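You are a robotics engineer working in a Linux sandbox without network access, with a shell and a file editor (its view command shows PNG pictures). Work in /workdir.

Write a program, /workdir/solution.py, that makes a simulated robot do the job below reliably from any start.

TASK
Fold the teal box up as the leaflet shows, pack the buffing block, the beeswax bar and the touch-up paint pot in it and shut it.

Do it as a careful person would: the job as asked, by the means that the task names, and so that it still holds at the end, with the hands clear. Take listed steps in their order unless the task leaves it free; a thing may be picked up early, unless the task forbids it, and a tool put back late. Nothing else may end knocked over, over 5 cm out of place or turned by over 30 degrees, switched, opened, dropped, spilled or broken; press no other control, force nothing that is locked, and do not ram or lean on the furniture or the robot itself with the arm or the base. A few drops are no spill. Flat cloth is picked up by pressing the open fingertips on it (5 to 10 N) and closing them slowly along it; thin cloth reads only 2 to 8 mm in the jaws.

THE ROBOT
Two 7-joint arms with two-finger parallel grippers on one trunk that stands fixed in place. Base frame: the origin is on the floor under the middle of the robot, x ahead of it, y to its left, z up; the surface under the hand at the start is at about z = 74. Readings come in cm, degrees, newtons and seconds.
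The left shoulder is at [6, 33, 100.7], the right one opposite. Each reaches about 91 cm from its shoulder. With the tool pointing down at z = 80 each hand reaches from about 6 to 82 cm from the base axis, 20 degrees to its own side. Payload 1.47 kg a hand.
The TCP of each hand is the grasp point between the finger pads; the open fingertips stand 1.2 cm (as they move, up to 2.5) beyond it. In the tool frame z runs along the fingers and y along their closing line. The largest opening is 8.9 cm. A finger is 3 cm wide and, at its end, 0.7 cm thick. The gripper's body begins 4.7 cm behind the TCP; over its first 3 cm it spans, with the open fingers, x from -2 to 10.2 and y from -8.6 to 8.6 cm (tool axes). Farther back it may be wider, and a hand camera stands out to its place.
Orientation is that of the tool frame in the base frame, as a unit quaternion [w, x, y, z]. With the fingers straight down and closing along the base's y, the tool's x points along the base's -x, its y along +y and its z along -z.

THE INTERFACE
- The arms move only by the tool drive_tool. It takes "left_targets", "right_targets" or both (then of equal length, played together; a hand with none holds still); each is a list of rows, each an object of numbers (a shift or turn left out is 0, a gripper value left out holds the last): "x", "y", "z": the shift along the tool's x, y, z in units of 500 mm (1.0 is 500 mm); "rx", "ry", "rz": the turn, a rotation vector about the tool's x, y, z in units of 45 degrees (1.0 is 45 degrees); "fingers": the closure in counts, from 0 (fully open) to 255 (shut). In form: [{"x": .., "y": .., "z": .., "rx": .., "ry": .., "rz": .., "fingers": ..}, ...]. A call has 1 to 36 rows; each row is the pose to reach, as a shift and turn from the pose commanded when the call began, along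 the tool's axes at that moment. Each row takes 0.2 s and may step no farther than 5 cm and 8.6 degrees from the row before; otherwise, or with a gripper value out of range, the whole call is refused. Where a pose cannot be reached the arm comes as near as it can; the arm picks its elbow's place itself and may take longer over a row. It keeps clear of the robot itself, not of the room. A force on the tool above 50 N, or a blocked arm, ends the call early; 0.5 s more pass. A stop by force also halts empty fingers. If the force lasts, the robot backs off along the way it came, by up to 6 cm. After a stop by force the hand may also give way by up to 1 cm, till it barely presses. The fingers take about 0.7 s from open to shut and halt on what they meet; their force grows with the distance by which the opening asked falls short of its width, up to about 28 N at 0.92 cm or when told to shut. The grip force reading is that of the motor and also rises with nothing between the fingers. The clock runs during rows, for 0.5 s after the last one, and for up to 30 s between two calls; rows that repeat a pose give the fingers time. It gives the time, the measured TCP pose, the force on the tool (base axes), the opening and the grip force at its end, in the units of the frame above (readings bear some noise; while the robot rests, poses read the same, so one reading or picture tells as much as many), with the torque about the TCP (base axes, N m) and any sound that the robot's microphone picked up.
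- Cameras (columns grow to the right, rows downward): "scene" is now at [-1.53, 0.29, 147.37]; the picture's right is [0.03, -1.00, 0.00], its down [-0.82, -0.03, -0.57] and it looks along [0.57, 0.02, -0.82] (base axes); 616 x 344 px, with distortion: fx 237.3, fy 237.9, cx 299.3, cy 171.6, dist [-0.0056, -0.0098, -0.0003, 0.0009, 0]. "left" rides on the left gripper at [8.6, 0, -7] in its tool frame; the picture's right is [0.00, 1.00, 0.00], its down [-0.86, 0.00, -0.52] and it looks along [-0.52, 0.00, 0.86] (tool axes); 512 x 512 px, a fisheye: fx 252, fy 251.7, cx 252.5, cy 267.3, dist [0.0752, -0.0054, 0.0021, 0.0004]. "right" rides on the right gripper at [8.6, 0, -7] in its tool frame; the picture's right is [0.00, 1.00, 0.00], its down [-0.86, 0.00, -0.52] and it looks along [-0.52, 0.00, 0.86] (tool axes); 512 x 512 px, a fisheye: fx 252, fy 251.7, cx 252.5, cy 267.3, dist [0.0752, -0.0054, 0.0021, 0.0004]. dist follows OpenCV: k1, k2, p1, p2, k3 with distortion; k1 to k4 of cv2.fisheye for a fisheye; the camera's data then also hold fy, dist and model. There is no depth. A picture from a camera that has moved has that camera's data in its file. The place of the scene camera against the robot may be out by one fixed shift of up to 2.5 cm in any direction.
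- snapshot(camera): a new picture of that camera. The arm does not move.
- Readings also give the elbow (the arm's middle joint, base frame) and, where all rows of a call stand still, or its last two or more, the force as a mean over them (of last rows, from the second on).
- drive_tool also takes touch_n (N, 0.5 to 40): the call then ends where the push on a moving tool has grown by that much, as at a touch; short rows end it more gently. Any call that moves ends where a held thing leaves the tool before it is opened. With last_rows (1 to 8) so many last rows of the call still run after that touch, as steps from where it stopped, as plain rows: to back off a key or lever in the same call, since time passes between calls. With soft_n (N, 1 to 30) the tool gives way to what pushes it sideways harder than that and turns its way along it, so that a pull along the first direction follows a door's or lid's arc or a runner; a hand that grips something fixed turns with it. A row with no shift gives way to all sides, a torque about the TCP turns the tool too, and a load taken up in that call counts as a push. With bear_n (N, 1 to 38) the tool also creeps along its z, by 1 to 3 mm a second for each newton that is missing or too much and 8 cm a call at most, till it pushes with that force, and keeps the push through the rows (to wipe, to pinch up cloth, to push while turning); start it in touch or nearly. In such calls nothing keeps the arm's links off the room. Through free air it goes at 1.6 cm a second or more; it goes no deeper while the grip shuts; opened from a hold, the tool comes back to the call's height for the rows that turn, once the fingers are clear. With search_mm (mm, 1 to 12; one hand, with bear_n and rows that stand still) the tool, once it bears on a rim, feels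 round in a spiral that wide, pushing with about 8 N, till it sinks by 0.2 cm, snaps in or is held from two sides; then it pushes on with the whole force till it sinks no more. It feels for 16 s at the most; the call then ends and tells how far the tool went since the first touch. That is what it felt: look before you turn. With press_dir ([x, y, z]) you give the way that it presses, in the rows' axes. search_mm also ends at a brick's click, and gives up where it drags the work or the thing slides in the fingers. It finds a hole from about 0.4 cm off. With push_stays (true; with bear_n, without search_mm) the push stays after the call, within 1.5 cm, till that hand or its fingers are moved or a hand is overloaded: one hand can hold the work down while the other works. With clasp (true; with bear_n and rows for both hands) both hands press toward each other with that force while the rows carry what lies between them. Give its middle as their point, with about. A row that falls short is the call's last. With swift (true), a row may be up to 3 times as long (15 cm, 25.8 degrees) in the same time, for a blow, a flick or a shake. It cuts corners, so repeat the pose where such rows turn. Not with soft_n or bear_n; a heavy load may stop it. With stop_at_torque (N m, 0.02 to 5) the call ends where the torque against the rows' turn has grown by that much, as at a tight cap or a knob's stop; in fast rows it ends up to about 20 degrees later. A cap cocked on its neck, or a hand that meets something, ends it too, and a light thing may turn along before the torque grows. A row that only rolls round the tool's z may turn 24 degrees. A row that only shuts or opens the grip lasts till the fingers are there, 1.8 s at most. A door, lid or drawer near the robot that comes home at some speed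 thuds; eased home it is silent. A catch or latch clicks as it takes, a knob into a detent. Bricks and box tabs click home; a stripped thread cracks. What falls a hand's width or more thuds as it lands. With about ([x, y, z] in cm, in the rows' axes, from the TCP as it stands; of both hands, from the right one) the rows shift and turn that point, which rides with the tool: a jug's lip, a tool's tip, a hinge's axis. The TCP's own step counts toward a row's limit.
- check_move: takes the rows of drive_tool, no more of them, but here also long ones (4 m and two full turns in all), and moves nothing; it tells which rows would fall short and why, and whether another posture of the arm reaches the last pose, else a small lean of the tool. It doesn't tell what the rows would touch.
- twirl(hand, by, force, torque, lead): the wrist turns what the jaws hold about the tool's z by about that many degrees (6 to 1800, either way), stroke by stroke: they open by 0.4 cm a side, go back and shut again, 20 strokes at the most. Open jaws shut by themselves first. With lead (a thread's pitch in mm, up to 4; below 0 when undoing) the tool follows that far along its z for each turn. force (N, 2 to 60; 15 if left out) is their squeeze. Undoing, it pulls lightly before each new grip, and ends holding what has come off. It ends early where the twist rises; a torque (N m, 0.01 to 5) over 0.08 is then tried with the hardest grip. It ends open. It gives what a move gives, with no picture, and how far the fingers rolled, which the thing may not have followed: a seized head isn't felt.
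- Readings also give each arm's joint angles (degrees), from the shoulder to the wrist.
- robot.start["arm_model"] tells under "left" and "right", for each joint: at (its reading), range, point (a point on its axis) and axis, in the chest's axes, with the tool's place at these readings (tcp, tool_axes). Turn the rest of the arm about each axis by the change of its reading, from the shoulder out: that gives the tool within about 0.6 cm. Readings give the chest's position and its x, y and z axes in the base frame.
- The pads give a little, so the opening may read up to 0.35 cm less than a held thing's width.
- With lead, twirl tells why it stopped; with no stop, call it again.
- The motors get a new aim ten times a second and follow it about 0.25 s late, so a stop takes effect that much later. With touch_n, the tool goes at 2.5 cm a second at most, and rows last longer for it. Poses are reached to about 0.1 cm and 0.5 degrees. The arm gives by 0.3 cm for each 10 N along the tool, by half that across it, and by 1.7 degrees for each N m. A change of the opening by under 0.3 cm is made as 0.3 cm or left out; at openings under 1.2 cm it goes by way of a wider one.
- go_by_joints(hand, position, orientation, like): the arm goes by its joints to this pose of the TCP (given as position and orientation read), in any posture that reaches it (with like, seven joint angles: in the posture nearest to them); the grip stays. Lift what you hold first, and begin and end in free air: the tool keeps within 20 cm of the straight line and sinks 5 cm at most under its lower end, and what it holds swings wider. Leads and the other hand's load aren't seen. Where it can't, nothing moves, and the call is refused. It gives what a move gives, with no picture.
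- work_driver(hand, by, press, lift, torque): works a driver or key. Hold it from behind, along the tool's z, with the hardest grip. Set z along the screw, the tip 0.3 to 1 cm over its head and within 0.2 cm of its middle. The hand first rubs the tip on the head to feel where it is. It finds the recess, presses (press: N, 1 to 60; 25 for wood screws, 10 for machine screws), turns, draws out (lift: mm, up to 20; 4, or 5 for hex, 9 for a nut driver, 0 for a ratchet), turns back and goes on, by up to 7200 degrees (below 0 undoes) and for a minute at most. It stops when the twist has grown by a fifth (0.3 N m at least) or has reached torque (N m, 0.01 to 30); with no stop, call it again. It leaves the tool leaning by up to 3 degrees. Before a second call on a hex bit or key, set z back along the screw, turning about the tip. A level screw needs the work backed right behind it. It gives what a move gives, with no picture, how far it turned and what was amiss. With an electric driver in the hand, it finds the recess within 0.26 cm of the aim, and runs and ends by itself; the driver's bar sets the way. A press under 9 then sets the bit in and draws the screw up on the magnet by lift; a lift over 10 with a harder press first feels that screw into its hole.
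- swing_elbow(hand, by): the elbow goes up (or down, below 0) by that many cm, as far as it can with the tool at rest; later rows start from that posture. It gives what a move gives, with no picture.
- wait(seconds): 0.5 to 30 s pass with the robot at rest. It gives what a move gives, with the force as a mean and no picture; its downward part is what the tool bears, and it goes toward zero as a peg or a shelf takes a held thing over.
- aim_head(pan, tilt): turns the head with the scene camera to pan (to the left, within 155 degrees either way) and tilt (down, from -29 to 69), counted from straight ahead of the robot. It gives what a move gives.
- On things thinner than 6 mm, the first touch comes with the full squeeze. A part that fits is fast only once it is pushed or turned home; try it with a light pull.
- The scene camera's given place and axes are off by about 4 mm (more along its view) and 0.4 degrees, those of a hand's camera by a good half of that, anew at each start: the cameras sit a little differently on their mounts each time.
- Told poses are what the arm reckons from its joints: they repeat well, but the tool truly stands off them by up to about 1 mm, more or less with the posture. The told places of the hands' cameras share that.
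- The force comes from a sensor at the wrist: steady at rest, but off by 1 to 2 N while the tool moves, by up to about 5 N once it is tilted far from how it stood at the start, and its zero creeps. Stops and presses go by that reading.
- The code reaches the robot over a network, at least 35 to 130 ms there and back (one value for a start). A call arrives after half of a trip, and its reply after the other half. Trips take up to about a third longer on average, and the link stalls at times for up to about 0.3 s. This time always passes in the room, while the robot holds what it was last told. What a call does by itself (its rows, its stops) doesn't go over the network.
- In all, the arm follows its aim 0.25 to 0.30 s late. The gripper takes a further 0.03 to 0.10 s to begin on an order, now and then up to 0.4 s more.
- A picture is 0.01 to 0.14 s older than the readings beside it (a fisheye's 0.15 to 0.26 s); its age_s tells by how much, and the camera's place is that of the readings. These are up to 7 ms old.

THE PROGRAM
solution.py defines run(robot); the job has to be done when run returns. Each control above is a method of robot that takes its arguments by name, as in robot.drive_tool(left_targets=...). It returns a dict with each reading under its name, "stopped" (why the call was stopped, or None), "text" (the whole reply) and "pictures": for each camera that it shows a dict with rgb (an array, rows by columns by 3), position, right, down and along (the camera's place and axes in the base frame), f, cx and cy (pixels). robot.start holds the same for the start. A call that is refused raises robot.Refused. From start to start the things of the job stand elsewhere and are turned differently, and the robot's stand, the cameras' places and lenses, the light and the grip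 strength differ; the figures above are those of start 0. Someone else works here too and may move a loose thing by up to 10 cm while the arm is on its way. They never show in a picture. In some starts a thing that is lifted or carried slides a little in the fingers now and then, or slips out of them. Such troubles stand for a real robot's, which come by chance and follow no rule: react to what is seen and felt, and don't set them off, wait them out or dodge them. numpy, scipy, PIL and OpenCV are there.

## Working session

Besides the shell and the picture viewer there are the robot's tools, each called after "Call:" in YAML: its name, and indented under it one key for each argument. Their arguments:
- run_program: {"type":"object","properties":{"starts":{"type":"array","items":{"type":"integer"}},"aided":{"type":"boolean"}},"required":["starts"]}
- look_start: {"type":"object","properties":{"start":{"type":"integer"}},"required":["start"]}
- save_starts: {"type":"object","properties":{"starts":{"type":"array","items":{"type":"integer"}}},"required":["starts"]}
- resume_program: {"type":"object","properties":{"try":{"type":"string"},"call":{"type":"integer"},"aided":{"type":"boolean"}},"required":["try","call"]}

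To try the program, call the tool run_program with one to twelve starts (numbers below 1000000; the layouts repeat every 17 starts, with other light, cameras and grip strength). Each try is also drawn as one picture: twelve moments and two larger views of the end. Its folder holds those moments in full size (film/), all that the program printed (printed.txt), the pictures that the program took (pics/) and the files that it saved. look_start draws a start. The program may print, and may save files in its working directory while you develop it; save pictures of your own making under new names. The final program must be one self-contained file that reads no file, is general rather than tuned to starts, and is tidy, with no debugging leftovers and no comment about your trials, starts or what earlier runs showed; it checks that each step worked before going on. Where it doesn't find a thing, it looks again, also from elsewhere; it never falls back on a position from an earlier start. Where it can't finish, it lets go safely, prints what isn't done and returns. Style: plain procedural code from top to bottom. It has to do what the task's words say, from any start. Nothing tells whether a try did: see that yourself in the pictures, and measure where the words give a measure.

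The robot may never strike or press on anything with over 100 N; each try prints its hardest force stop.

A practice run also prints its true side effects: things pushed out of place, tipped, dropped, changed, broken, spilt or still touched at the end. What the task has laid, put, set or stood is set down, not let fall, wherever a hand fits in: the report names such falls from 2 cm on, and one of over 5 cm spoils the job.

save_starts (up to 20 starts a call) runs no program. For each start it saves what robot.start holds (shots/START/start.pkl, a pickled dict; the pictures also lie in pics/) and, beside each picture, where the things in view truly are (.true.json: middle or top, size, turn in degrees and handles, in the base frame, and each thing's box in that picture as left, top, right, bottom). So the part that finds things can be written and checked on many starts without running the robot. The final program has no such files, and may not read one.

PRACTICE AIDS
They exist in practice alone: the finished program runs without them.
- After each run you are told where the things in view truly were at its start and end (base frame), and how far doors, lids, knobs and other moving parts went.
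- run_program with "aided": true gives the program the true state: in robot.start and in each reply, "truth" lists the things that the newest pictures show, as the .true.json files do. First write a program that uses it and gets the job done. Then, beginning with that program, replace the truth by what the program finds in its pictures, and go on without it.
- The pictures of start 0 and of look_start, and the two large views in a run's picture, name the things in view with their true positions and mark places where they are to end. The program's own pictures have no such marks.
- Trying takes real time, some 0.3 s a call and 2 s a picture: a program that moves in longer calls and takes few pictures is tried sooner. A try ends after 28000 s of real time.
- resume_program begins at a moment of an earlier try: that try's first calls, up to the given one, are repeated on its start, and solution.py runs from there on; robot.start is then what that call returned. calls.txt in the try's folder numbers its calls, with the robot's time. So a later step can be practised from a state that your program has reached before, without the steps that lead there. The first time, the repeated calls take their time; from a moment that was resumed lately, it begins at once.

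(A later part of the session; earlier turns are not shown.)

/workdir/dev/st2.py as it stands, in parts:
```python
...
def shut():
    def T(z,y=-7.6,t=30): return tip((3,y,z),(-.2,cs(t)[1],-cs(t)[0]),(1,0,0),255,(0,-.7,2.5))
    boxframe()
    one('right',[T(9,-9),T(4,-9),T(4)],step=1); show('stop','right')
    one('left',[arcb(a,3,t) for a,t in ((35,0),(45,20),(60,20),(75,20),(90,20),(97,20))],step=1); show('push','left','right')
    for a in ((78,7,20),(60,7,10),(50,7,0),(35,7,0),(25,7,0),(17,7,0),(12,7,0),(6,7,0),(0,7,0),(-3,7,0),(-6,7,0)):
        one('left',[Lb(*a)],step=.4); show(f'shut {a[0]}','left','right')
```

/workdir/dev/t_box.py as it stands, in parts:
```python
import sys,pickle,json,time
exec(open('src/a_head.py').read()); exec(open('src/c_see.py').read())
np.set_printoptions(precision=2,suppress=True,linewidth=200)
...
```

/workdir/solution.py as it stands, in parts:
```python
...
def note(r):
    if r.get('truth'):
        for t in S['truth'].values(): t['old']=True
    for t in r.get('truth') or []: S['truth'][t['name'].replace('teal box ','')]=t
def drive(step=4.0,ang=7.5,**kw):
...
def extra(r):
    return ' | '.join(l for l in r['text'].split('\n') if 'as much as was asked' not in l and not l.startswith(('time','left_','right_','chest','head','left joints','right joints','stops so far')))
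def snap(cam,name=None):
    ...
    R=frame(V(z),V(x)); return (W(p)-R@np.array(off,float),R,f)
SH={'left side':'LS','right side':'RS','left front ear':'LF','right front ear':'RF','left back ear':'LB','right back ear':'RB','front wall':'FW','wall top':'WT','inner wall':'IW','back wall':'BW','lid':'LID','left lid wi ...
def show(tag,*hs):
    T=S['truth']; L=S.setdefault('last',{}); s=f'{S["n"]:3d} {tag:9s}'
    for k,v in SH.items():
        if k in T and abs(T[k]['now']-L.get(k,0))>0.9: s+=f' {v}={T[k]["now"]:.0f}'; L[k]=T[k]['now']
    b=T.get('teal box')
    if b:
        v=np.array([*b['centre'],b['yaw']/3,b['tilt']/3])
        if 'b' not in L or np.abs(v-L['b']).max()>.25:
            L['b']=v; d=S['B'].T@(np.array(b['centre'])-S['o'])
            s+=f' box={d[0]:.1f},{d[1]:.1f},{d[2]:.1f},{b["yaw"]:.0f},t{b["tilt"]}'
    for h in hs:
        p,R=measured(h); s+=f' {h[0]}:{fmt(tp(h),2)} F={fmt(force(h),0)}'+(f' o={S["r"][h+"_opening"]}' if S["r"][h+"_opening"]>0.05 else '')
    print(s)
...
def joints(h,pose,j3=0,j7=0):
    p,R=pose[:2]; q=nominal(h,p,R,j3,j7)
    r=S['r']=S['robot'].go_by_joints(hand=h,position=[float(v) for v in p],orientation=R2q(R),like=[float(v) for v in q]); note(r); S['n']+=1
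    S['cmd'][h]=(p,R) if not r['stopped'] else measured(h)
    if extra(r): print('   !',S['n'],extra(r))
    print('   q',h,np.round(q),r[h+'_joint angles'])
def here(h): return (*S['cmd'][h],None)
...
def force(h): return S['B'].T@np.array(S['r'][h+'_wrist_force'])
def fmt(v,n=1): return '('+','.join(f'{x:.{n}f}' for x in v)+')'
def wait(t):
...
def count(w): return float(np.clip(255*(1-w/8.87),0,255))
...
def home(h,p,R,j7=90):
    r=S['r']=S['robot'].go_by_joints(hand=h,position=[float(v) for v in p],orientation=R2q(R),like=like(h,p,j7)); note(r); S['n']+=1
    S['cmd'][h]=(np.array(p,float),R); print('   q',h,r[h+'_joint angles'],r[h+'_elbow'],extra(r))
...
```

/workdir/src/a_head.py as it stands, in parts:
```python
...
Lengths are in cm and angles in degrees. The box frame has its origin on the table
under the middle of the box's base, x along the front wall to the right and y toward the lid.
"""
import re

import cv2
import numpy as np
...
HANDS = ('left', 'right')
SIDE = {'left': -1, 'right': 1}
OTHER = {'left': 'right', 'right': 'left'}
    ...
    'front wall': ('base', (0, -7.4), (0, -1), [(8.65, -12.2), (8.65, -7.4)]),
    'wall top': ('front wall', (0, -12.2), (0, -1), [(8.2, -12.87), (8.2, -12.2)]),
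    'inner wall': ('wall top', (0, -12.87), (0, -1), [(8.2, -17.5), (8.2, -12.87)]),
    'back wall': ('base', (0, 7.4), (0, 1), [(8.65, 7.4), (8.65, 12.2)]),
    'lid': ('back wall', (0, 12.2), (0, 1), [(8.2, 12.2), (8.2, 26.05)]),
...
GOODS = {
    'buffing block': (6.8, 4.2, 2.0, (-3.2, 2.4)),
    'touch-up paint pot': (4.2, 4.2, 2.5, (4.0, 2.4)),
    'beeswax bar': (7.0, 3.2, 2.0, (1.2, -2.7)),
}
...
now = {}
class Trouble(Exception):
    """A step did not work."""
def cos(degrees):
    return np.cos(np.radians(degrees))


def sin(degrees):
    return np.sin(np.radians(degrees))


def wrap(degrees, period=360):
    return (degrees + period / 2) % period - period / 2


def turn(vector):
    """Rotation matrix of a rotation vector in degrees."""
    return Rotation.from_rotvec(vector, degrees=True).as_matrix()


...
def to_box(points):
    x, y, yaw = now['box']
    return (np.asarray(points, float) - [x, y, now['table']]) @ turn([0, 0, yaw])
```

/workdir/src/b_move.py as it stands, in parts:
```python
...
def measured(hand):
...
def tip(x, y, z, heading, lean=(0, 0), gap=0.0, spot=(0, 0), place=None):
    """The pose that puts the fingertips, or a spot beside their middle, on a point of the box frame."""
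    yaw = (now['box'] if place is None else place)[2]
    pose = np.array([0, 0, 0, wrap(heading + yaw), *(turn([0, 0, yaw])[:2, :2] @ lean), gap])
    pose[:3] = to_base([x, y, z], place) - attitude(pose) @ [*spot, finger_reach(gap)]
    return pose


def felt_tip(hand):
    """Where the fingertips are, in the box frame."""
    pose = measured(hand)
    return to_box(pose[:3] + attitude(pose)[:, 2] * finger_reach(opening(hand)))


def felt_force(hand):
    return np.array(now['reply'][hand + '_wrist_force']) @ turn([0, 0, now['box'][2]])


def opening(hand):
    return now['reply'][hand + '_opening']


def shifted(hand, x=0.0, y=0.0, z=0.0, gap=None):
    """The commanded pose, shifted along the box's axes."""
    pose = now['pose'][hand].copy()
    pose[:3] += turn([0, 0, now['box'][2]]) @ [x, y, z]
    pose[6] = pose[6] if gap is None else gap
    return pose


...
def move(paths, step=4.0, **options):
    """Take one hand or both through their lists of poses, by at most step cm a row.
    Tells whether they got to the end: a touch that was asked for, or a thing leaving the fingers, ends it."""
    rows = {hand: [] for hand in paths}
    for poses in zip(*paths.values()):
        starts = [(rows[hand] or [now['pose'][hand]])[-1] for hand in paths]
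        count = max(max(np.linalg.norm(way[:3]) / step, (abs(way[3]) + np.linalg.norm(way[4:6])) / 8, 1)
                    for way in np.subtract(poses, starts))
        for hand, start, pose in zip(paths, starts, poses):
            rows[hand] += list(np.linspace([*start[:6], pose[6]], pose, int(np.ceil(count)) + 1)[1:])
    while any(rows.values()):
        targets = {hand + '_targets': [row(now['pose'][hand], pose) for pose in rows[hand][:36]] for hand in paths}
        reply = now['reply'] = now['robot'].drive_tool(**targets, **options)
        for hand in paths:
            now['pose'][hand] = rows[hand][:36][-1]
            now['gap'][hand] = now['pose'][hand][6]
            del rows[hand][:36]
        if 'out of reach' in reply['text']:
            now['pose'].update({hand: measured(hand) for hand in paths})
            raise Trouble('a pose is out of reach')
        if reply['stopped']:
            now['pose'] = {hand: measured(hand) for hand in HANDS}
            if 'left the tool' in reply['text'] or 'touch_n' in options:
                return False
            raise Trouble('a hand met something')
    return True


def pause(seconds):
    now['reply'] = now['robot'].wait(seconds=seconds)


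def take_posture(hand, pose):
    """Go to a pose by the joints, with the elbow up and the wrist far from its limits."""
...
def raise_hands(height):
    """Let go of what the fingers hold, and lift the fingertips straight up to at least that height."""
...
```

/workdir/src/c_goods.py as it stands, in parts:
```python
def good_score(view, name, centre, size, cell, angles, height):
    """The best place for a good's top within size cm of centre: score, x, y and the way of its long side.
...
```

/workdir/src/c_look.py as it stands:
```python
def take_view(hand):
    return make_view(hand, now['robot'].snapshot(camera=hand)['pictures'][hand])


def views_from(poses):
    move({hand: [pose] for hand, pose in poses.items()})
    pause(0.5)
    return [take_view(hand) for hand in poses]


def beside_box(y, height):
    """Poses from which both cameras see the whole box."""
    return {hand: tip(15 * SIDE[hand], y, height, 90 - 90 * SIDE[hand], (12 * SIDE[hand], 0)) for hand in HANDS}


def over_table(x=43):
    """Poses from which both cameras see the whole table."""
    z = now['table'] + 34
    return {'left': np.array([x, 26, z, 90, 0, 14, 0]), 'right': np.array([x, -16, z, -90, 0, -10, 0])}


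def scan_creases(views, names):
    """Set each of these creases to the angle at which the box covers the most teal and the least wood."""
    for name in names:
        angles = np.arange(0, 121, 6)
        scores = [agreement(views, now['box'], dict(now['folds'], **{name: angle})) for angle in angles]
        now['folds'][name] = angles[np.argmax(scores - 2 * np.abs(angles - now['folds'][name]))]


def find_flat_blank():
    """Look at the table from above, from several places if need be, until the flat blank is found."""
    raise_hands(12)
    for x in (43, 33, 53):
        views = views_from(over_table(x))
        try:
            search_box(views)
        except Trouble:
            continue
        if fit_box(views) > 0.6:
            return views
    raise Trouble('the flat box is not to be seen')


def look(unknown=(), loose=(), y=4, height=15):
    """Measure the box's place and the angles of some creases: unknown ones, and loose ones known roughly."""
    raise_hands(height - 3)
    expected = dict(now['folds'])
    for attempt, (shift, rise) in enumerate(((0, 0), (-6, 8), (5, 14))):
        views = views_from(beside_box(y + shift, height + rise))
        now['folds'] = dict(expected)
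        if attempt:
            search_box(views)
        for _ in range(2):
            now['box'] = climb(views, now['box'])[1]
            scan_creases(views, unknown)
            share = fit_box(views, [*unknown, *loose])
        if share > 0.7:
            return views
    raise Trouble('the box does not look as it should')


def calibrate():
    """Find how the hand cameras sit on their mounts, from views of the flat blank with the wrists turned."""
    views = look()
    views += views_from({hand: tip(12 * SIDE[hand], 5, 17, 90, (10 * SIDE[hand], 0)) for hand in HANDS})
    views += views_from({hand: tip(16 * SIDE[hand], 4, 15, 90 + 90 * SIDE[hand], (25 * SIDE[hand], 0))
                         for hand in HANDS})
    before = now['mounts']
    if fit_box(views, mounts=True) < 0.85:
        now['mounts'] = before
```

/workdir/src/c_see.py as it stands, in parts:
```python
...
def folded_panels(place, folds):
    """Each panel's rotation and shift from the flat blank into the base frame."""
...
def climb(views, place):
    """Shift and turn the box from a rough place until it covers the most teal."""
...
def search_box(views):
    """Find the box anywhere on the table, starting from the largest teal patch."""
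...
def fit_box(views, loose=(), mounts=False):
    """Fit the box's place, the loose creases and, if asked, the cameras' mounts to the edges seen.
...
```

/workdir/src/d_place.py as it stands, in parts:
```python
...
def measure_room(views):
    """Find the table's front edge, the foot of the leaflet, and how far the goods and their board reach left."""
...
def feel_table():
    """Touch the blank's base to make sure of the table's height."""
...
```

```bash
cd /workdir && for r in 050 036 046; do echo "## $r"; cut -c1-170 runs/${r}_*/log.txt | head -40; done; head -5 runs/050*/calls.txt | cut -c1-200; cat runs/053*/printed.txt | head; nproc
```

```text
## 050
  0 start     LS=89 RS=89 RF=90 LB=92 RB=92 FW=89 WT=85 IW=94 BW=41 LID=7 FL=55 box=0.0,0.0,0.1,-88,t0
  1 stop      r:(0.00,-8.38,2.65) F=(-1,0,0)
  3 push      BW=91 LID=15 LW=94 RW=100 box=0.0,0.2,0.5,-88,t3 l:(0.12,5.53,15.19) F=(1,1,1) r:(-0.01,-8.39,2.65) F=(-1,-1,-0)
  4 shut 78   BW=89 LID=13 box=0.1,-0.0,0.1,-88,t0 l:(0.12,7.51,11.40) F=(1,0,1) r:(0.00,-8.38,2.66) F=(-1,-1,0)
  5 shut 60   BW=91 LID=27 l:(0.10,6.06,10.06) F=(1,2,2) r:(-0.01,-8.42,2.65) F=(-1,-1,0)
  6 shut 45   LID=42 l:(0.09,5.46,8.71) F=(1,1,2) r:(0.00,-8.41,2.66) F=(-1,-1,-0)
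  7 shut 33   LID=53 l:(0.12,5.61,7.42) F=(0,-0,4) r:(0.00,-8.40,2.66) F=(-1,-1,0)
  8 shut 22   LID=55 FL=54 l:(0.16,5.60,7.22) F=(-1,4,9) r:(0.01,-8.44,2.63) F=(-0,-2,-1)
  9 off       LID=64 FL=43 r:(0.02,-12.64,9.73) F=(-1,-0,0)
 10 at        FL=52 r:(-0.08,-8.67,9.07) F=(-1,-1,0)
 11 th 80     FL=77 l:(0.13,5.32,6.69) F=(1,1,2) r:(-0.07,-7.61,8.08) F=(-1,-2,1)
 12 th 104    BW=89 LID=66 FL=96 l:(0.12,5.38,6.72) F=(0,2,2) r:(-0.07,-6.62,7.56) F=(-0,-4,1)
 13 th 112    BW=87 LID=67 FL=102 l:(0.11,5.42,6.76) F=(0,3,2) r:(-0.10,-6.27,7.52) F=(0,-5,1)
 14 th 120    BW=86 LID=68 FL=109 l:(0.10,5.48,6.78) F=(0,4,3) r:(-0.09,-5.94,7.47) F=(-1,-5,1)
 16 phi 19    LID=72 l:(0.13,5.38,6.57) F=(0,4,4) r:(-0.10,-6.11,6.70) F=(-1,-5,0)
 17 phi 15    LID=74 FL=108 l:(0.12,5.28,6.38) F=(0,2,6) r:(-0.09,-6.31,6.14) F=(-2,-4,-0)
 18 phi 12    LID=76 FL=103 l:(0.12,5.26,6.25) F=(-0,3,9) r:(-0.04,-6.50,5.92) F=(-1,-4,-1)
 19 away      LID=77 FL=92 l:(0.14,5.19,6.15) F=(0,2,8)
 21 press 7   LB=90 RB=89 LID=84 r:(-0.05,-4.67,7.44) F=(-1,-0,0)
 22 press 6   LID=88 FL=90 r:(0.01,-4.72,6.41) F=(-1,-0,2)
 23 press 5.5 LID=90 FL=89 r:(-0.02,-4.66,5.92) F=(-1,-1,1)
 24 press 5.1 BW=87 LID=91 FL=88 r:(-0.00,-4.65,5.54) F=(-1,-1,2)
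 25 press 4.8 LID=92 FL=87 r:(0.01,-4.65,5.27) F=(-1,-1,2)
 26 left up   r:(0.02,-4.64,5.24) F=(-1,-0,1)
 27 up 5.1    r:(0.00,-4.66,5.43) F=(-1,-0,0)
 28 up 5.4    r:(-0.01,-4.69,5.77) F=(-1,-0,0)
 29 up 6      r:(-0.01,-4.67,6.45) F=(-1,-0,0)
 30 up 8      r:(-0.04,-4.64,8.42) F=(-0,-0,0)
 33 end      
## 036
  0 start     LS=89 RS=89 LB=76 RB=78 LW=97 RW=100 box=0.0,0.0,0.2,-88,t0
  4 hold      WT=85 IW=94 r:(-0.27,17.23,0.21) F=(5,-7,22)
  6 bite 29.5 FL=3 l:(-0.05,31.51,0.17) F=(2,11,-0) r:(-0.10,17.03,0.21) F=(5,-7,22)
  7 bite 29   FL=6 box=-0.1,-0.1,0.2,-88,t0 l:(-0.20,31.34,0.38) F=(0,16,-0) r:(-0.24,16.89,0.21) F=(5,-9,23)
  8 bite 28.5 FL=9 l:(-0.35,31.12,0.58) F=(-0,20,0) r:(-0.34,16.67,0.21) F=(5,-12,24)
  9 lift 5    FL=16 box=-0.2,-0.4,0.2,-88,t0 l:(-0.39,30.88,1.06) F=(-0,23,2) r:(-0.42,16.57,0.19) F=(5,-13,24)
 10 lift 15   FL=24 l:(-0.41,30.70,1.61) F=(-1,22,5) r:(-0.43,16.58,0.19) F=(5,-13,24)
 11 lift 25   FL=31 l:(-0.40,30.50,2.02) F=(-2,20,7) r:(-0.43,16.58,0.19) F=(4,-13,24)
 12 lift 35   FL=35 l:(-0.40,30.35,2.27) F=(-1,18,8) r:(-0.43,16.58,0.19) F=(4,-13,24)
 13 lift 45   FL=42 l:(-0.39,30.09,2.61) F=(-2,11,6) r:(-0.43,16.59,0.19) F=(4,-12,24)
 14 lift 60   FL=53 l:(-0.41,29.58,3.13) F=(-2,7,4) r:(-0.43,16.60,0.19) F=(4,-12,24)
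 15 lift 75   FL=64 l:(-0.28,28.77,3.65) F=(-1,5,5) r:(-0.44,16.60,0.19) F=(3,-12,24)
 16 rest      FL=29
## 046
  0 start     LS=89 RS=89 LF=90 LB=76 RB=78 WT=85 box=0.0,0.0,0.2,-94,t0
  1 grip      RF=90 FW=90 IW=95 r:(0.03,-7.08,1.93) F=(-0,-0,0) o=0.97
  4 moved     box=-0.1,-5.0,0.2,-94,t0 r:(0.07,-12.04,8.97) F=(-0,-0,-0) o=5.0
  7 bite      l:(-13.66,20.27,-0.05) F=(-12,-1,4) r:(13.62,20.38,-0.06) F=(14,-5,8)
  8 lift      LW=45 RW=43 box=0.4,0.3,0.1,-93,t0 l:(-12.53,20.29,2.80) F=(-15,-3,10) r:(12.57,20.69,2.67) F=(17,-2,9)
  9 up        LW=32 RW=153 box=3.2,-0.2,0.2,-95,t0 l:(-9.75,20.21,1.88) F=(-3,-0,0) r:(9.63,20.28,1.97) F=(3,-0,2)
 10 rest      LW=20 RW=79 box=3.1,-0.2,0.1,-94,t0
 13 hold      r:(-0.25,16.20,0.24) F=(8,-9,29)
 15 bite      FL=8 box=-0.1,-0.2,0.2,-94,t0 l:(-0.28,31.23,0.50) F=(1,21,1) r:(-0.22,15.82,0.22) F=(6,-11,30)
 16 lift      FL=54 l:(-0.25,29.64,3.04) F=(-2,8,6)
 17 flap      FL=108 l:(0.03,26.47,2.62) F=(1,4,-0)
 18 back 100  FL=94 l:(0.04,27.17,2.80) F=(0,2,-1)
[ 0.08  1.71 -1.  ]
 19 back 90   FL=86 l:(0.06,27.62,2.86) F=(0,1,0)
[0.26 0.52 0.3 ]
 20 back 80   FL=79 l:(0.00,28.10,2.80) F=(0,1,0)
[0.45 0.73 0.4 ]
 21 back 70   FL=72 l:(0.04,28.61,2.66) F=(0,0,0)
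[0.37 0.43 0.2 ]
 22 back 60   FL=65 l:(0.02,29.01,2.43) F=(0,0,1)
[0.18 0.31 0.8 ]
 23 rest      FL=54
 25 grip      r:(3.03,-7.10,1.86) F=(1,-0,3) o=0.97
 28 ear max   LB=172 box=-0.5,-0.2,0.2,-92,t0 l:(-7.10,3.42,1.33) F=(5,-1,1)
 29 ear       LB=92 box=0.0,-0.1,0.2,-94,t0
 31 ear max   RB=172 box=0.4,0.0,0.1,-95,t0 l:(6.96,3.56,1.27) F=(-5,1,2)
 32 ear       RB=93 box=0.0,0.0,0.1,-94,t0
 33 grip      LW=37 box=0.6,0.0,0.2,-97,t0 l:(-9.05,20.73,1.81) F=(-7,-1,13) o=1.19
 34 lift      FW=90 LID=6 LW=78 box=0.1,-0.2,0.3,-93,t1 l:(-8.84,14.05,11.52) F=(-3,3,-0) o=0.97
 36 rest      BW=10 LID=2 LW=41 box=0.0,-0.1,0.1,-94,t0
 38 push      LID=84 RW=78 FL=63 box=-0.2,-0.5,0.3,-93,t1 l:(-2.07,5.32,15.64) F=(-1,11,10)
 40 up        BW=5 LID=91 RW=74 FL=59 box=0.0,0.0,0.2,-94,t0
 44 end       FW=89 LID=34
1 5.4 s go_by_joints
2 11.9 s go_by_joints
3 13.8 s drive_tool
4 15.8 s drive_tool
5 20.9 s drive_tool
2
```

```bash
cd /workdir && python3 - <<'E'
import re
s=open('src/a_head.py').read().replace('import re\n\n','')
open('src/a_head.py','w').write(s)
s=open('src/b_move.py').read()
s=s.replace("""        if 'out of reach' in reply['text']:""","""        now['clicks'] += reply['text'].count('click')
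        if 'out of reach' in reply['text']:""")
s+='''
def hold_down(hand, x, y, heading, lean, force=25):
    """Press the card onto the table with the shut fingers."""
    move({hand: [tip(x, y, z, heading, lean) for z in (12, 1.2)]})
    zero = felt_force(hand)[2]
    for _ in range(5):
        missing = force - felt_force(hand)[2] + zero
        if missing < 3:
            return
        move({hand: [shifted(hand, z=-missing / 22)]}, step=0.4)
    raise Trouble('there is nothing to press on')

'''
open('src/b_move.py','w').write(s)
s=open('src/c_look.py').read()
a=s.index('def beside_box'); b=s.index('def over_table')
s=s[:a]+'''def box_points():
    frames = folded_panels(now['box'], now['folds'])
    return np.vstack([panel[3] @ frames[name][0].T + frames[name][1] for name, panel in PANELS.items()])


def beside_box(shift, height):
    """Poses left and right of the box from which both cameras see all of it."""
    low, high = box_points().min(axis=0), box_points().max(axis=0)
    place = [*(low + high)[:2] / 2, -90]
    across = min((high[1] - low[1]) / 2, 15)
    return {hand: tip(across * SIDE[hand], shift, height, 90 - 90 * SIDE[hand], (12 * SIDE[hand], 0), place=place)
            for hand in HANDS}


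'''+s[b:]
a=s.index('def look('); b=s.index('def calibrate')
s=s[:a]+'''def look(unknown=(), loose=()):
    """Measure the box's place and the angles of some creases: unknown ones, and loose ones known roughly."""
    height = max(box_points()[:, 2].max() - now['table'] + 4, 15)
    raise_hands(height - 1)
    expected = dict(now['folds'])
    for attempt, (shift, rise) in enumerate(((0, 0), (-6, 8), (4, 14))):
        views = views_from(beside_box(shift, height + rise))
        now['folds'] = dict(expected)
        if attempt:
            search_box(views)
        for _ in range(2):
            now['box'] = climb(views, now['box'])[1]
            scan_creases(views, unknown)
            share = fit_box(views, [*unknown, *loose])
        if share > 0.7:
            return views
    raise Trouble('the box does not look as it should')


'''+s[b:]
open('src/c_look.py','w').write(s)
E
cat > src/e_fold.py <<'E'
# ---------------------------------------------------------------- folding

# Panels that are lifted by their edge: the hand that does it, a point of the crease, the way outward,
# the width, how hard the edge is squeezed, and the place and lean of the hand that holds the card down.
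EDGES = {
    'left side': ('left', (-8.65, 0), 180, 4.8, 0.7, (4, 0), (12, 0)),
    'right side': ('right', (8.65, 0), 0, 4.8, 0.7, (-4, 0), (-12, 0)),
    'front wall': ('right', (4.7, -7.4), 270, 10.3, 0.35, (0, 3.5), (0, 15)),
    'left wing': ('left', (-8.2, 20.3), 180, 4.0, 0.85, (4, 20.3), (12, 0)),
    'right wing': ('right', (8.2, 20.3), 0, 4.0, 0.85, (-4, 20.3), (-12, 0)),
    'flap': ('left', (0, 26.05), 90, 3.95, 1.0, (0, 16), (0, -22)),
}


def hold_beside(name):
    hand, _, way, _, _, spot, lean = EDGES[name]
    heading = {0: 180, 90: 0, 180: 0, 270: 90}[way]
    hold_down(OTHER[hand], *spot, heading, lean)


def at_crease(name, out, z):
    """The pose that puts the foot of the fingers' flat side so far out from a panel's crease, at height z."""
    _, (x, y), way, *_ = EDGES[name]
    return tip(x + (out + 1.45) * cos(way), y + (out + 1.45) * sin(way), z, 90 if way == 270 else way)


def lift_edge(name, top):
    """Press the fingers' flat side against a panel's edge, so that it sticks there, and swing it up."""
    hand, _, _, width, squeeze, *_ = EDGES[name]
    move({hand: [at_crease(name, width + 1, z) for z in (12, 2, 0.5, -0.15, -0.15)]})
    move({hand: [at_crease(name, width - 1.5 * squeeze, -0.15)]}, step=0.2)
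    angles = np.array([5, 15, 25, 35, 45, top])
    radii = width - squeeze * np.array([1.85, 2.15, 2.15, 1.95, 1.45, 0.95])
    move({hand: [at_crease(name, r * cos(angle), r * sin(angle)) for r, angle in zip(radii, angles)]}, step=0.35)


def overfold(name, top, seconds):
    """Bend a panel well past where it is to stay, since card springs back by about half."""
    hand, _, _, width, *_ = EDGES[name]
    radius = 0.7 * width

    def on_face(angle):
        return at_crease(name, radius * cos(angle) + 0.15 * sin(angle), 0.1 + radius * sin(angle) - 0.15 * cos(angle))
    hold_beside(name)
    if now['folds'][name] < 25:
        lift_edge(name, 58)
    else:
        move({hand: [at_crease(name, width + 0.5, z) for z in (12, 1)]})
        move({hand: [at_crease(name, width * cos(angle), width * sin(angle) - 1.4) for angle in (35, 45, 60)]}, step=0.7)
    angles = np.linspace(75, top, 8)
    move({hand: [on_face(angle) for angle in [*angles, top, top]]}, step=0.6)
    pause(seconds)
    move({hand: [on_face(angle) for angle in angles[::-1]] + [at_crease(name, width, 3)]}, step=1.5)


def crease(name, top, seconds, least):
    """Fold a panel until it stays at the least angle, or beyond, by itself."""
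    for _ in range(5):
        try:
            overfold(name, top, seconds)
        except Trouble as trouble:
            print(f'folding the {name}:', trouble)
        look([name])
        if now['folds'][name] >= least:
            return
    raise Trouble(f'the {name} does not stay folded')


def fold_ear(hand, end, top):
    """Sweep the front (-1) or back (1) ear of that hand's side into the box, round its crease."""
    def on_ear(angle, z=1.35, clearance=0.0):
        behind = 1.45 * abs(cos(angle)) + 0.7 * abs(sin(angle)) + 0.15 + clearance
        return tip(SIDE[hand] * (8.65 - 3.6 * sin(angle) + behind * cos(angle)),
                   end * (7.07 + 3.6 * cos(angle) + behind * sin(angle)), z, 90 - 90 * SIDE[hand])
    move({hand: [on_ear(0, 8, 2), on_ear(0, 1.35, 2)]})
    move({hand: [on_ear(angle) for angle in [*np.linspace(0, top, 12), top, top]]}, step=1)
    move({hand: [on_ear(angle) for angle in np.linspace(top, 55, 8)] + [on_ear(55, 8)]}, step=2)


def fold_ears(hand):
    """Fold both ears of one side in, and push that side upright again."""
    side, ears = f'{hand} side', {-1: f'{hand} front ear', 1: f'{hand} back ear'}
    for _ in range(4):
        try:
            hold_beside(side)
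            for end, ear in ears.items():
                if now['folds'][ear] < 55:
                    fold_ear(hand, end, 155 if end < 0 else 180)
                    now['folds'][ear] = 80 if end < 0 else 90
            move({hand: [at_crease(side, out, z) for out, z in ((2.4, 8), (2.4, 2.5), (0, 2.5), (0, 2.5), (2.4, 2.5))]})
        except Trouble as trouble:
            print(f'folding the {hand} ears:', trouble)
        look(ears.values(), [side])
        if min(now['folds'][ear] for ear in ears.values()) >= 55:
            return
    raise Trouble(f'the {hand} ears do not stay folded')


def raise_front():
    for _ in range(8):
        try:
            hold_beside('front wall')
            lift_edge('front wall', 70)
            move({'right': [at_crease('front wall', 4.6, 11.5), at_crease('front wall', 11.5, 11.5)]})
        except Trouble as trouble:
            print('lifting the front wall:', trouble)
        look(['front wall'], ['wall top', 'inner wall'])
        if now['folds']['front wall'] > 17:
            return
    raise Trouble('the front wall does not come up')


def roll_front():
    """Push the front wall upright, and bend the inner wall over its top, with the shut fingers."""
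    def finger(y, z, lean):
        return tip(1.5, y, z, 0, (0, -lean))
    move({'right': [finger(-19.5, 12, 0), finger(-19.5, 2, 0)]})
    rise = [finger(-7.4 - 10.3 * cos(angle) + 2 * sin(lean) - 1.25 * cos(lean) + 0.4 * (angle == 90),
                   0.15 + 10.3 * sin(angle) - 2 * cos(lean) - 1.25 * sin(lean), lean)
            for angle, lean in ((25, 0), (35, 4), (45, 9), (60, 15), (75, 15), (90, 15))]
    over = [finger(-7.4 + 3.5 * sin(angle) - behind * cos(angle), 5.05 + 3.5 * cos(angle) + behind * sin(angle), 15)
            for angle in (20, 45, 70, 90, 105) for behind in [0.15 + 0.7 * abs(cos(angle + 15))]]
    move({'right': rise + over + [finger(-5, 7, 15), finger(-9, 11, 15)]}, step=0.8)


def pinch_front():
    """Reach over the front wall, draw the inner wall down and pinch both together. Tells whether they met."""
    def near_pad(y, z, lean, gap=4.4):
        return tip(1.5, y, z, 0, (0, -lean), gap, (0, gap / 2))
    move({'right': [near_pad(-15, 10, 20), near_pad(-15, 6.5, 20)]})
    move({'right': [near_pad(*point) for point in ((-13, 6.3, 24), (-10.5, 5, 24), (-9, 4.7, 24), (-7.6, 4.4, 24),
                                                  (-7.55, 3.5, 20), (-7.55, 2.5, 12), (-7.55, 1.6, 8))]}, step=0.5)
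    for z, lean, gap in ((1.0, 5, 3.7), (0.7, 3, 2.9), (0.8, 2, 2.2), (1.1, 2, 1.6)):
        move({'right': [near_pad(-7.55, z, lean, gap)] * 3}, step=0.5)
    for z in (1.3, 1.7):
        move({'right': [np.array([*near_pad(-7.55, z, 2, 1.2)[:6], 0])] * 4}, step=0.3)
    met = opening('right') < 1.3
    move({'right': [near_pad(-9.06, 2, 0, 4)] * 4})
    move({'right': [near_pad(-9.06, 6.5, 8, 4), near_pad(-11, 10, 8, 4)]})
    return met


def press_wall_top(x):
    move({'right': [tip(x, -6.95, z, 0) for z in (12, 5.8)]})
    move({'right': [tip(x, -6.95, z, 0) for z in (4.2, 4.2, 5.8)]}, step=0.2)


def lock_front():
    """Roll the front wall over the ears and press its tabs home."""
    for _ in range(4):
        met = False
        try:
            hold_beside('front wall')
            roll_front()
            met = pinch_front()
        except Trouble as trouble:
            print('rolling the front wall:', trouble)
        now['folds'].update(zip(('front wall', 'wall top', 'inner wall'), (90, 85, 95) if met else (50, 55, 35)))
        look(['front wall'], ['left side', 'right side'] if met else ['wall top', 'inner wall'])
        if now['folds']['front wall'] > 80:
            break
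    else:
        raise Trouble('the front wall does not stay up')
    now['folds'].update({name: 90 for name in PANELS if 'side' in name or 'front' in name})
    for x in (1.5, -4.7, 4.7):
        if now['clicks'] < 2:
            press_wall_top(x)
    if now['clicks'] < 2:
        print('the tabs were not both heard to click')


def grip_front(x=0.0, lean=0.0):
    """Take the front wall in the right hand."""
    move({'right': [tip(x, -7.07, z, 0, (lean, 0), 5) for z in (12, 8, 2.1)]})
    move({'right': [shifted('right', gap=0)] * 3})
    if not 0.6 < opening('right') < 1.4:
        raise Trouble('the front wall is not between the fingers')


def turn_box():
    """Turn the box by its front wall, so that the lid lies before the left hand and the front faces the right."""
    for _ in range(4):
        x, y, yaw = now['box']
        if abs(yaw) < 8:
            return
        try:
            move({'left': [np.array([x, y + 35, now['table'] + 22, 90, 0, 0, 0])]})
            grip_front()
            places = [[x - 1, y, angle] for angle in np.linspace(yaw, 0, 12)]
            move({'right': [tip(0, -7.07, 2, 0, place=place) for place in places]}, step=1)
            now['box'] = np.array(places[-1])
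        except Trouble as trouble:
            print('turning the box:', trouble)
        look()
    raise Trouble('the box could not be turned')


def behind_lid(y, z, lean):
    """The left hand's pose with the foot of its fingers' flat side at that point, behind the lid."""
    return tip(0, y, z, 90, (0, lean), spot=(-1.45, 0))


def under_lid_end(angle, lean):
    """Behind the lid's end, when lid and back wall stand at that angle."""
    return behind_lid(7.4 + 18.6 * cos(angle) - 3 * sin(lean), 18.6 * sin(angle) - 3 * cos(lean), lean)


def lift_lid_by_wing():
    """Swing the lid and the back wall up by the left wing, far enough to leave room for a finger beneath."""
    def on_wing(angle, gap=0.0, up=0.0):
        point = [0, 7.4, 0.15] + turn([angle, 0, 0]) @ [-8.1, 13.1, 1.1] + turn([angle - 20, 0, 0]) @ [0, 0, up]
        return np.array([*tip(*point, 90, (5, 20 - angle))[:6], gap])
    move({'left': [on_wing(0, 4, up) for up in (11, 5, 0)] + [on_wing(0)] * 3})
    move({'left': [on_wing(angle) for angle in (10, 25, 40, 55, 40, 30)]}, step=1.5)
    move({'left': [on_wing(30, 4)] * 3 + [on_wing(30, 4, 6)]})


def raise_back():
    """Crease the back wall, so that it stands half upright with the lid."""
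    for _ in range(4):
        try:
            grip_front(3, 25)
            if now['folds']['back wall'] < 12:
                lift_lid_by_wing()
            move({'left': [behind_lid(y, z, 0) for y, z in ((20, 22), (33, 20), (31, 3), (27, 3))]})
            path = [under_lid_end(angle, min(angle - 25, 20)) for angle in (25, 35, 45, 60, 75, 90, 100)]
            move({'left': path}, step=1)
            pause(3)
            move({'left': path[:0:-1] + [behind_lid(27, 9, 0), behind_lid(27, 22, 0)]}, step=2)
            now['folds'].update({'back wall': 42, 'lid': 7})
        except Trouble as trouble:
            print('raising the back wall:', trouble)
        look(['back wall', 'lid'], ['flap'])
        if now['folds']['back wall'] > 28:
            return
    raise Trouble('the back wall does not stay up')


def fold_box():
    for hand in HANDS:
        crease(f'{hand} side', 160, 30, 78)
    for hand in HANDS:
        fold_ears(hand)
    raise_front()
    lock_front()
    for hand in HANDS:
        crease(f'{hand} wing', 185, 10, 86)
    turn_box()
    crease('flap', 115, 0.5, 42)
    raise_back()


E
cat > src/g_run.py <<'E'
def get_ready(robot):
    now.update(robot=robot, reply=robot.start, table=74.0, box=np.array([50.0, 15.0, -90.0]), goods={}, clicks=0,
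               folds={name: 0 for name in PANELS}, mounts={hand: np.zeros(6) for hand in HANDS},
               gap={hand: 0.0 for hand in HANDS})
    now['pose'] = {hand: measured(hand) for hand in HANDS}


def survey():
    for hand, pose in over_table().items():
        take_posture(hand, pose)
    views = find_flat_blank()
    for name in GOODS:
        now['goods'][name] = max(good_score(view, name, (50, -17), 30, 0.25, range(0, 180, 8), 0.9 + GOODS[name][2])
                                 for view in views[1:])[1:]
    measure_room(views)
    calibrate()
    feel_table()

E
cat > dev/wrap.py <<'E'

# ================= dev wrapper
import pickle, base64, time, traceback
from PIL import Image
np.set_printoptions(precision=2,suppress=True,linewidth=200)
D={'truth':{},'last':{}}
def print(*a):
    with open('log.txt','a') as f: f.write(' '.join(str(x) for x in a)+'\n')
SH={'left side':'LS','right side':'RS','left front ear':'LF','right front ear':'RF','left back ear':'LB','right back ear':'RB','front wall':'FW','wall top':'WT','inner wall':'IW','back wall':'BW','lid':'LID','left wing':'LW','right wing':'RW','flap':'FL'}
def note(r):
    for t in r.get('truth') or []:
        D['truth'][t['name'].replace('teal box ','').replace('lid wing','wing').replace('lid flap','flap')]=t
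def extra(r):
    return ' | '.join(l for l in r['text'].split('\n') if 'as much as was asked' not in l and not l.startswith(('time','left_','right_','chest','head','left joints','right joints','stops so far')))
def fmt(v,n=1): return '('+','.join(f'{x:.{n}f}' for x in v)+')'
class Proxy:
    def __init__(s,r): s.r=r; s.start=r.start; s.Refused=r.Refused
    def __getattr__(s,k):
        def call(**kw):
            r=getattr(s.r,k)(**kw); D['n']+=1; note(r)
            if 'right_elbow' in r: D['elbow']=min(D.get('elbow',0),r['right_elbow'][1])
            if k in('drive_tool','go_by_joints') and extra(r): print('   !',D['n'],extra(r)[:230])
            if k=='snapshot': pickle.dump(({c:dict(p) for c,p in r['pictures'].items()},r.get('truth'),{a:b for a,b in now.items() if a not in('robot','reply')}),open(f'v{D["n"]:03d}.pkl','wb'))
            return r
        return call
def show(tag,*hs):
    T=D['truth']; L=D['last']; s=f'{D["n"]:3d} {tag:10s}'
    for k,v in SH.items():
        if k in T and abs(T[k]['now']-L.get(k,0))>1.9: s+=f' {v}={T[k]["now"]:.0f}'; L[k]=T[k]['now']
    b=T.get('teal box')
    if b:
        d=to_box(b['centre']); e=wrap(b['yaw']-now['box'][2])
        if max(abs(d[0]),abs(d[1]),abs(e)/6,abs(d[2]-.15),b['tilt']/10)>.16: s+=f' off={fmt(d)},{e:.1f},t{b["tilt"]}'
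    for h in hs: s+=f' {h[0]}:{fmt(felt_tip(h))}F{fmt(felt_force(h),0)}'+(f'o={opening(h)}' if opening(h)>0.05 else '')
    print(s)
def trace(name,before=None,after=None):
    f=globals()[name]
    def g(*a,**k):
        if before: before(*a,**k)
        r=f(*a,**k)
        if after: after(r,*a,**k)
        return r
    globals()[name]=g
def _fit(r,*a,**k): D['share']=r
trace('fit_box',after=_fit)
def _look(r,unknown=(),loose=()):
    T=D['truth']; show(f'look {D["share"]:.2f} '+' '.join(f'{SH[n]}~{now["folds"][n]:.0f}'+(f'/{T[n]["now"]:.0f}' if n in T else '') for n in [*unknown,*loose]))
trace('look',after=_look)
trace('find_flat_blank',after=lambda r: show(f'found {D["share"]:.2f} {fmt(now["box"])}'))
def _move(r,paths,*a,**k):
    if D.get('verbose'): show(traceback.extract_stack()[-3].name[:10],*paths)
trace('move',after=_move)
def run(robot):
    D['n']=CALL; note(robot.start); robot=Proxy(robot); get_ready(robot)
    if STATE: now.update(pickle.loads(base64.b64decode(STATE)))
    try:
        for stage in STAGES:
            D['verbose']=stage[0]=='+'; stage=stage.lstrip('+'); t0=time.process_time()
            exec(stage,globals())
            print(f'== {D["n"]} {stage[:40]} t={now["reply"]["time"]:.0f} cpu={time.process_time()-t0:.0f} elbow={D.pop("elbow",0):.0f}')
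            pickle.dump({k:v for k,v in now.items() if k not in('robot','reply')},open(f'state{D["n"]}.pkl','wb'))
    except Exception as e:
        print('FAILED',D['n'],traceback.format_exc()[-700:]); print([now['reply'][h+'_joint angles'] for h in HANDS])
E
cat > dev/mk2.py <<'E'
#!/usr/bin/env python3
# usage: mk2.py [run@call] stage... ('+stage' = verbose; file.py = extra code)
import sys,glob,base64,os
os.chdir('/workdir'); a=sys.argv[1:]; state,call='',0
if '@' in a[0]:
    r,c=a.pop(0).split('@'); call=int(c); d=glob.glob(f'runs/{r}*')[0]
    state=base64.b64encode(open(f'{d}/state{c}.pkl','rb').read()).decode(); print(d,call)
ex=''.join(open(f).read() for f in a if f.endswith('.py')); a=[x for x in a if not x.endswith('.py')]
src='\n'.join(open(f).read().rstrip('\n')+'\n\n' for f in sorted(glob.glob('src/*.py')))
open('solution.py','w').write(src+ex+f'\nSTATE={state!r}\nCALL={call}\nSTAGES={a!r}\n'+open('dev/wrap.py').read())
compile(open('solution.py').read(),'s','exec')
E
chmod +x dev/mk2.py
cat > dev/last.sh <<'E'
#!/bin/bash
cd /workdir; for d in $(ls -d runs/*/ | sort -V | tail -${1:-1}); do echo "#### $d"; cat ${d}log.txt ${d}printed.txt 2>/dev/null | cut -c1-${2:-200}; done
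E
dev/mk2.py "survey(); print(now['goods'],now['edge'],now['far'],now['right'],now['table'],now['mounts'])" "lay_blank_straight()" "+crease('left side',160,30,78)" "+crease('right side',160,30,78)"
```

```text
(no output)
```

Call:
run_program:
  starts: [0]
  aided: true

```text
start 0: the program ran to its end; ended at 366 s after 121 calls; force stops 0; side effects: none; picture: runs/054_start0/film.png
truly, at the start (base frame, cm): teal box middle [48.9, 15.1, 74.1], turned -60.0 degrees; buffing block middle [52.1, -26.0, 75.9], turned 29.0 degrees; teal box inside top [49.1, 15.2, 74.3], turned -60.0 degrees; beeswax bar middle [47.6, -19.4, 75.9], turned 40.0 degrees; touch-up paint pot middle [43.1, -12.8, 76.1], turned 34.0 degrees; teal box left side middle [43.3, 24.6, 74.1], turned to 0.0 degrees (shut 90.0, open 0.0); teal box left front ear middle [34.7, 19.6, 74.1], turned to -0.0 degrees (shut 90.0, open 0.0); teal box front wall middle [40.4, 10.1, 74.1], turned to -0.0 degrees (shut 90.0, open 0.0); teal box wall top middle [38.1, 8.7, 74.1], turned to -0.0 degrees (shut 90.0, open 0.0); teal box inner wall middle [35.7, 7.4, 74.1], turned to 0.0 degrees (shut 90.0, open 0.0); small goods board middle [47.6, -19.4, 74.4], turned 34.0 degrees; teal box left back ear middle [51.8, 29.5, 74.1], turned to 0.0 degrees (shut 90.0, open 0.0); teal box back wall middle [57.4, 20.0, 74.1], turned to -0.0 degrees (shut 90.0, open 0.0); teal box right side middle [54.5, 5.5, 74.1], turned to 0.0 degrees (shut 90.0, open 0.0); teal box right front ear middle [45.9, 0.5, 74.1], turned to -0.0 degrees (shut 90.0, open 0.0); teal box right back ear middle [62.9, 10.5, 74.1], turned to 0.0 degrees (shut 90.0, open 0.0)
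truly, at the end (base frame, cm): teal box middle [44.2, 16.4, 74.2], turned -81.0 degrees; buffing block middle [52.1, -26.0, 75.9], turned 29.0 degrees; teal box inside top [44.4, 16.4, 74.3], turned -81.0 degrees; beeswax bar middle [47.6, -19.4, 75.9], turned 40.0 degrees; touch-up paint pot middle [43.1, -12.8, 76.1], turned 34.0 degrees; teal box left back ear middle [51.8, 27.8, 76.6], turned to -33.5 degrees (shut 90.0, open 0.0); teal box left side middle [42.9, 24.8, 76.6], turned to 92.7 degrees (shut 90.0, open 0.0); teal box right side middle [46.0, 5.5, 74.2], turned to 0.3 degrees (shut 90.0, open 0.0); teal box right back ear middle [55.7, 7.1, 74.2], turned to 0.1 degrees (shut 90.0, open 0.0); teal box left lid wing middle [61.8, 29.4, 74.2], turned to 0.0 degrees (shut 90.0, open 0.0); teal box right front ear middle [36.2, 3.9, 74.2], turned to 0.2 degrees (shut 90.0, open 0.0); teal box back wall middle [53.9, 18.0, 74.2], turned to -0.0 degrees (shut 90.0, open 0.0); teal box left front ear middle [33.2, 24.9, 76.6], turned to -33.5 degrees (shut 90.0, open 0.0); teal box right lid wing middle [65.0, 9.7, 74.2], turned to 0.0 degrees (shut 90.0, open 0.0); teal box lid middle [63.1, 19.5, 74.2], turned to -0.0 degrees (shut 90.0, open 0.0); teal box front wall middle [34.5, 14.8, 74.2], turned to 0.0 degrees (shut 90.0, open 0.0)
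truly, parts that move: teal box left side turns from 90 (shut) to 0 (open) degrees: 0 at the start, -0.1 to 155 on the way, 92.7 at the end; teal box left front ear turns from 90 (shut) to 0 (open) degrees: -0 at the start, -60.2 to 0.2 on the way, -33.5 at the end; teal box front wall turns from 90 (shut) to 0 (open) degrees: -0 at the start, -0 to 0.1 on the way, 0 at the end; teal box wall top turns from 90 (shut) to 0 (open) degrees: -0 at the start, -0 to -0 on the way, -0 at the end; teal box inner wall turns from 90 (shut) to 0 (open) degrees: 0 at the start, 0 to 0 on the way, -0 at the end; teal box left back ear turns from 90 (shut) to 0 (open) degrees: 0 at the start, -60.2 to 0.3 on the way, -33.5 at the end; teal box back wall turns from 90 (shut) to 0 (open) degrees: -0 at the start, -0.2 to 0.1 on the way, -0 at the end; teal box right side turns from 90 (shut) to 0 (open) degrees: 0 at the start, -0.1 to 0.3 on the way, 0.3 at the end
```

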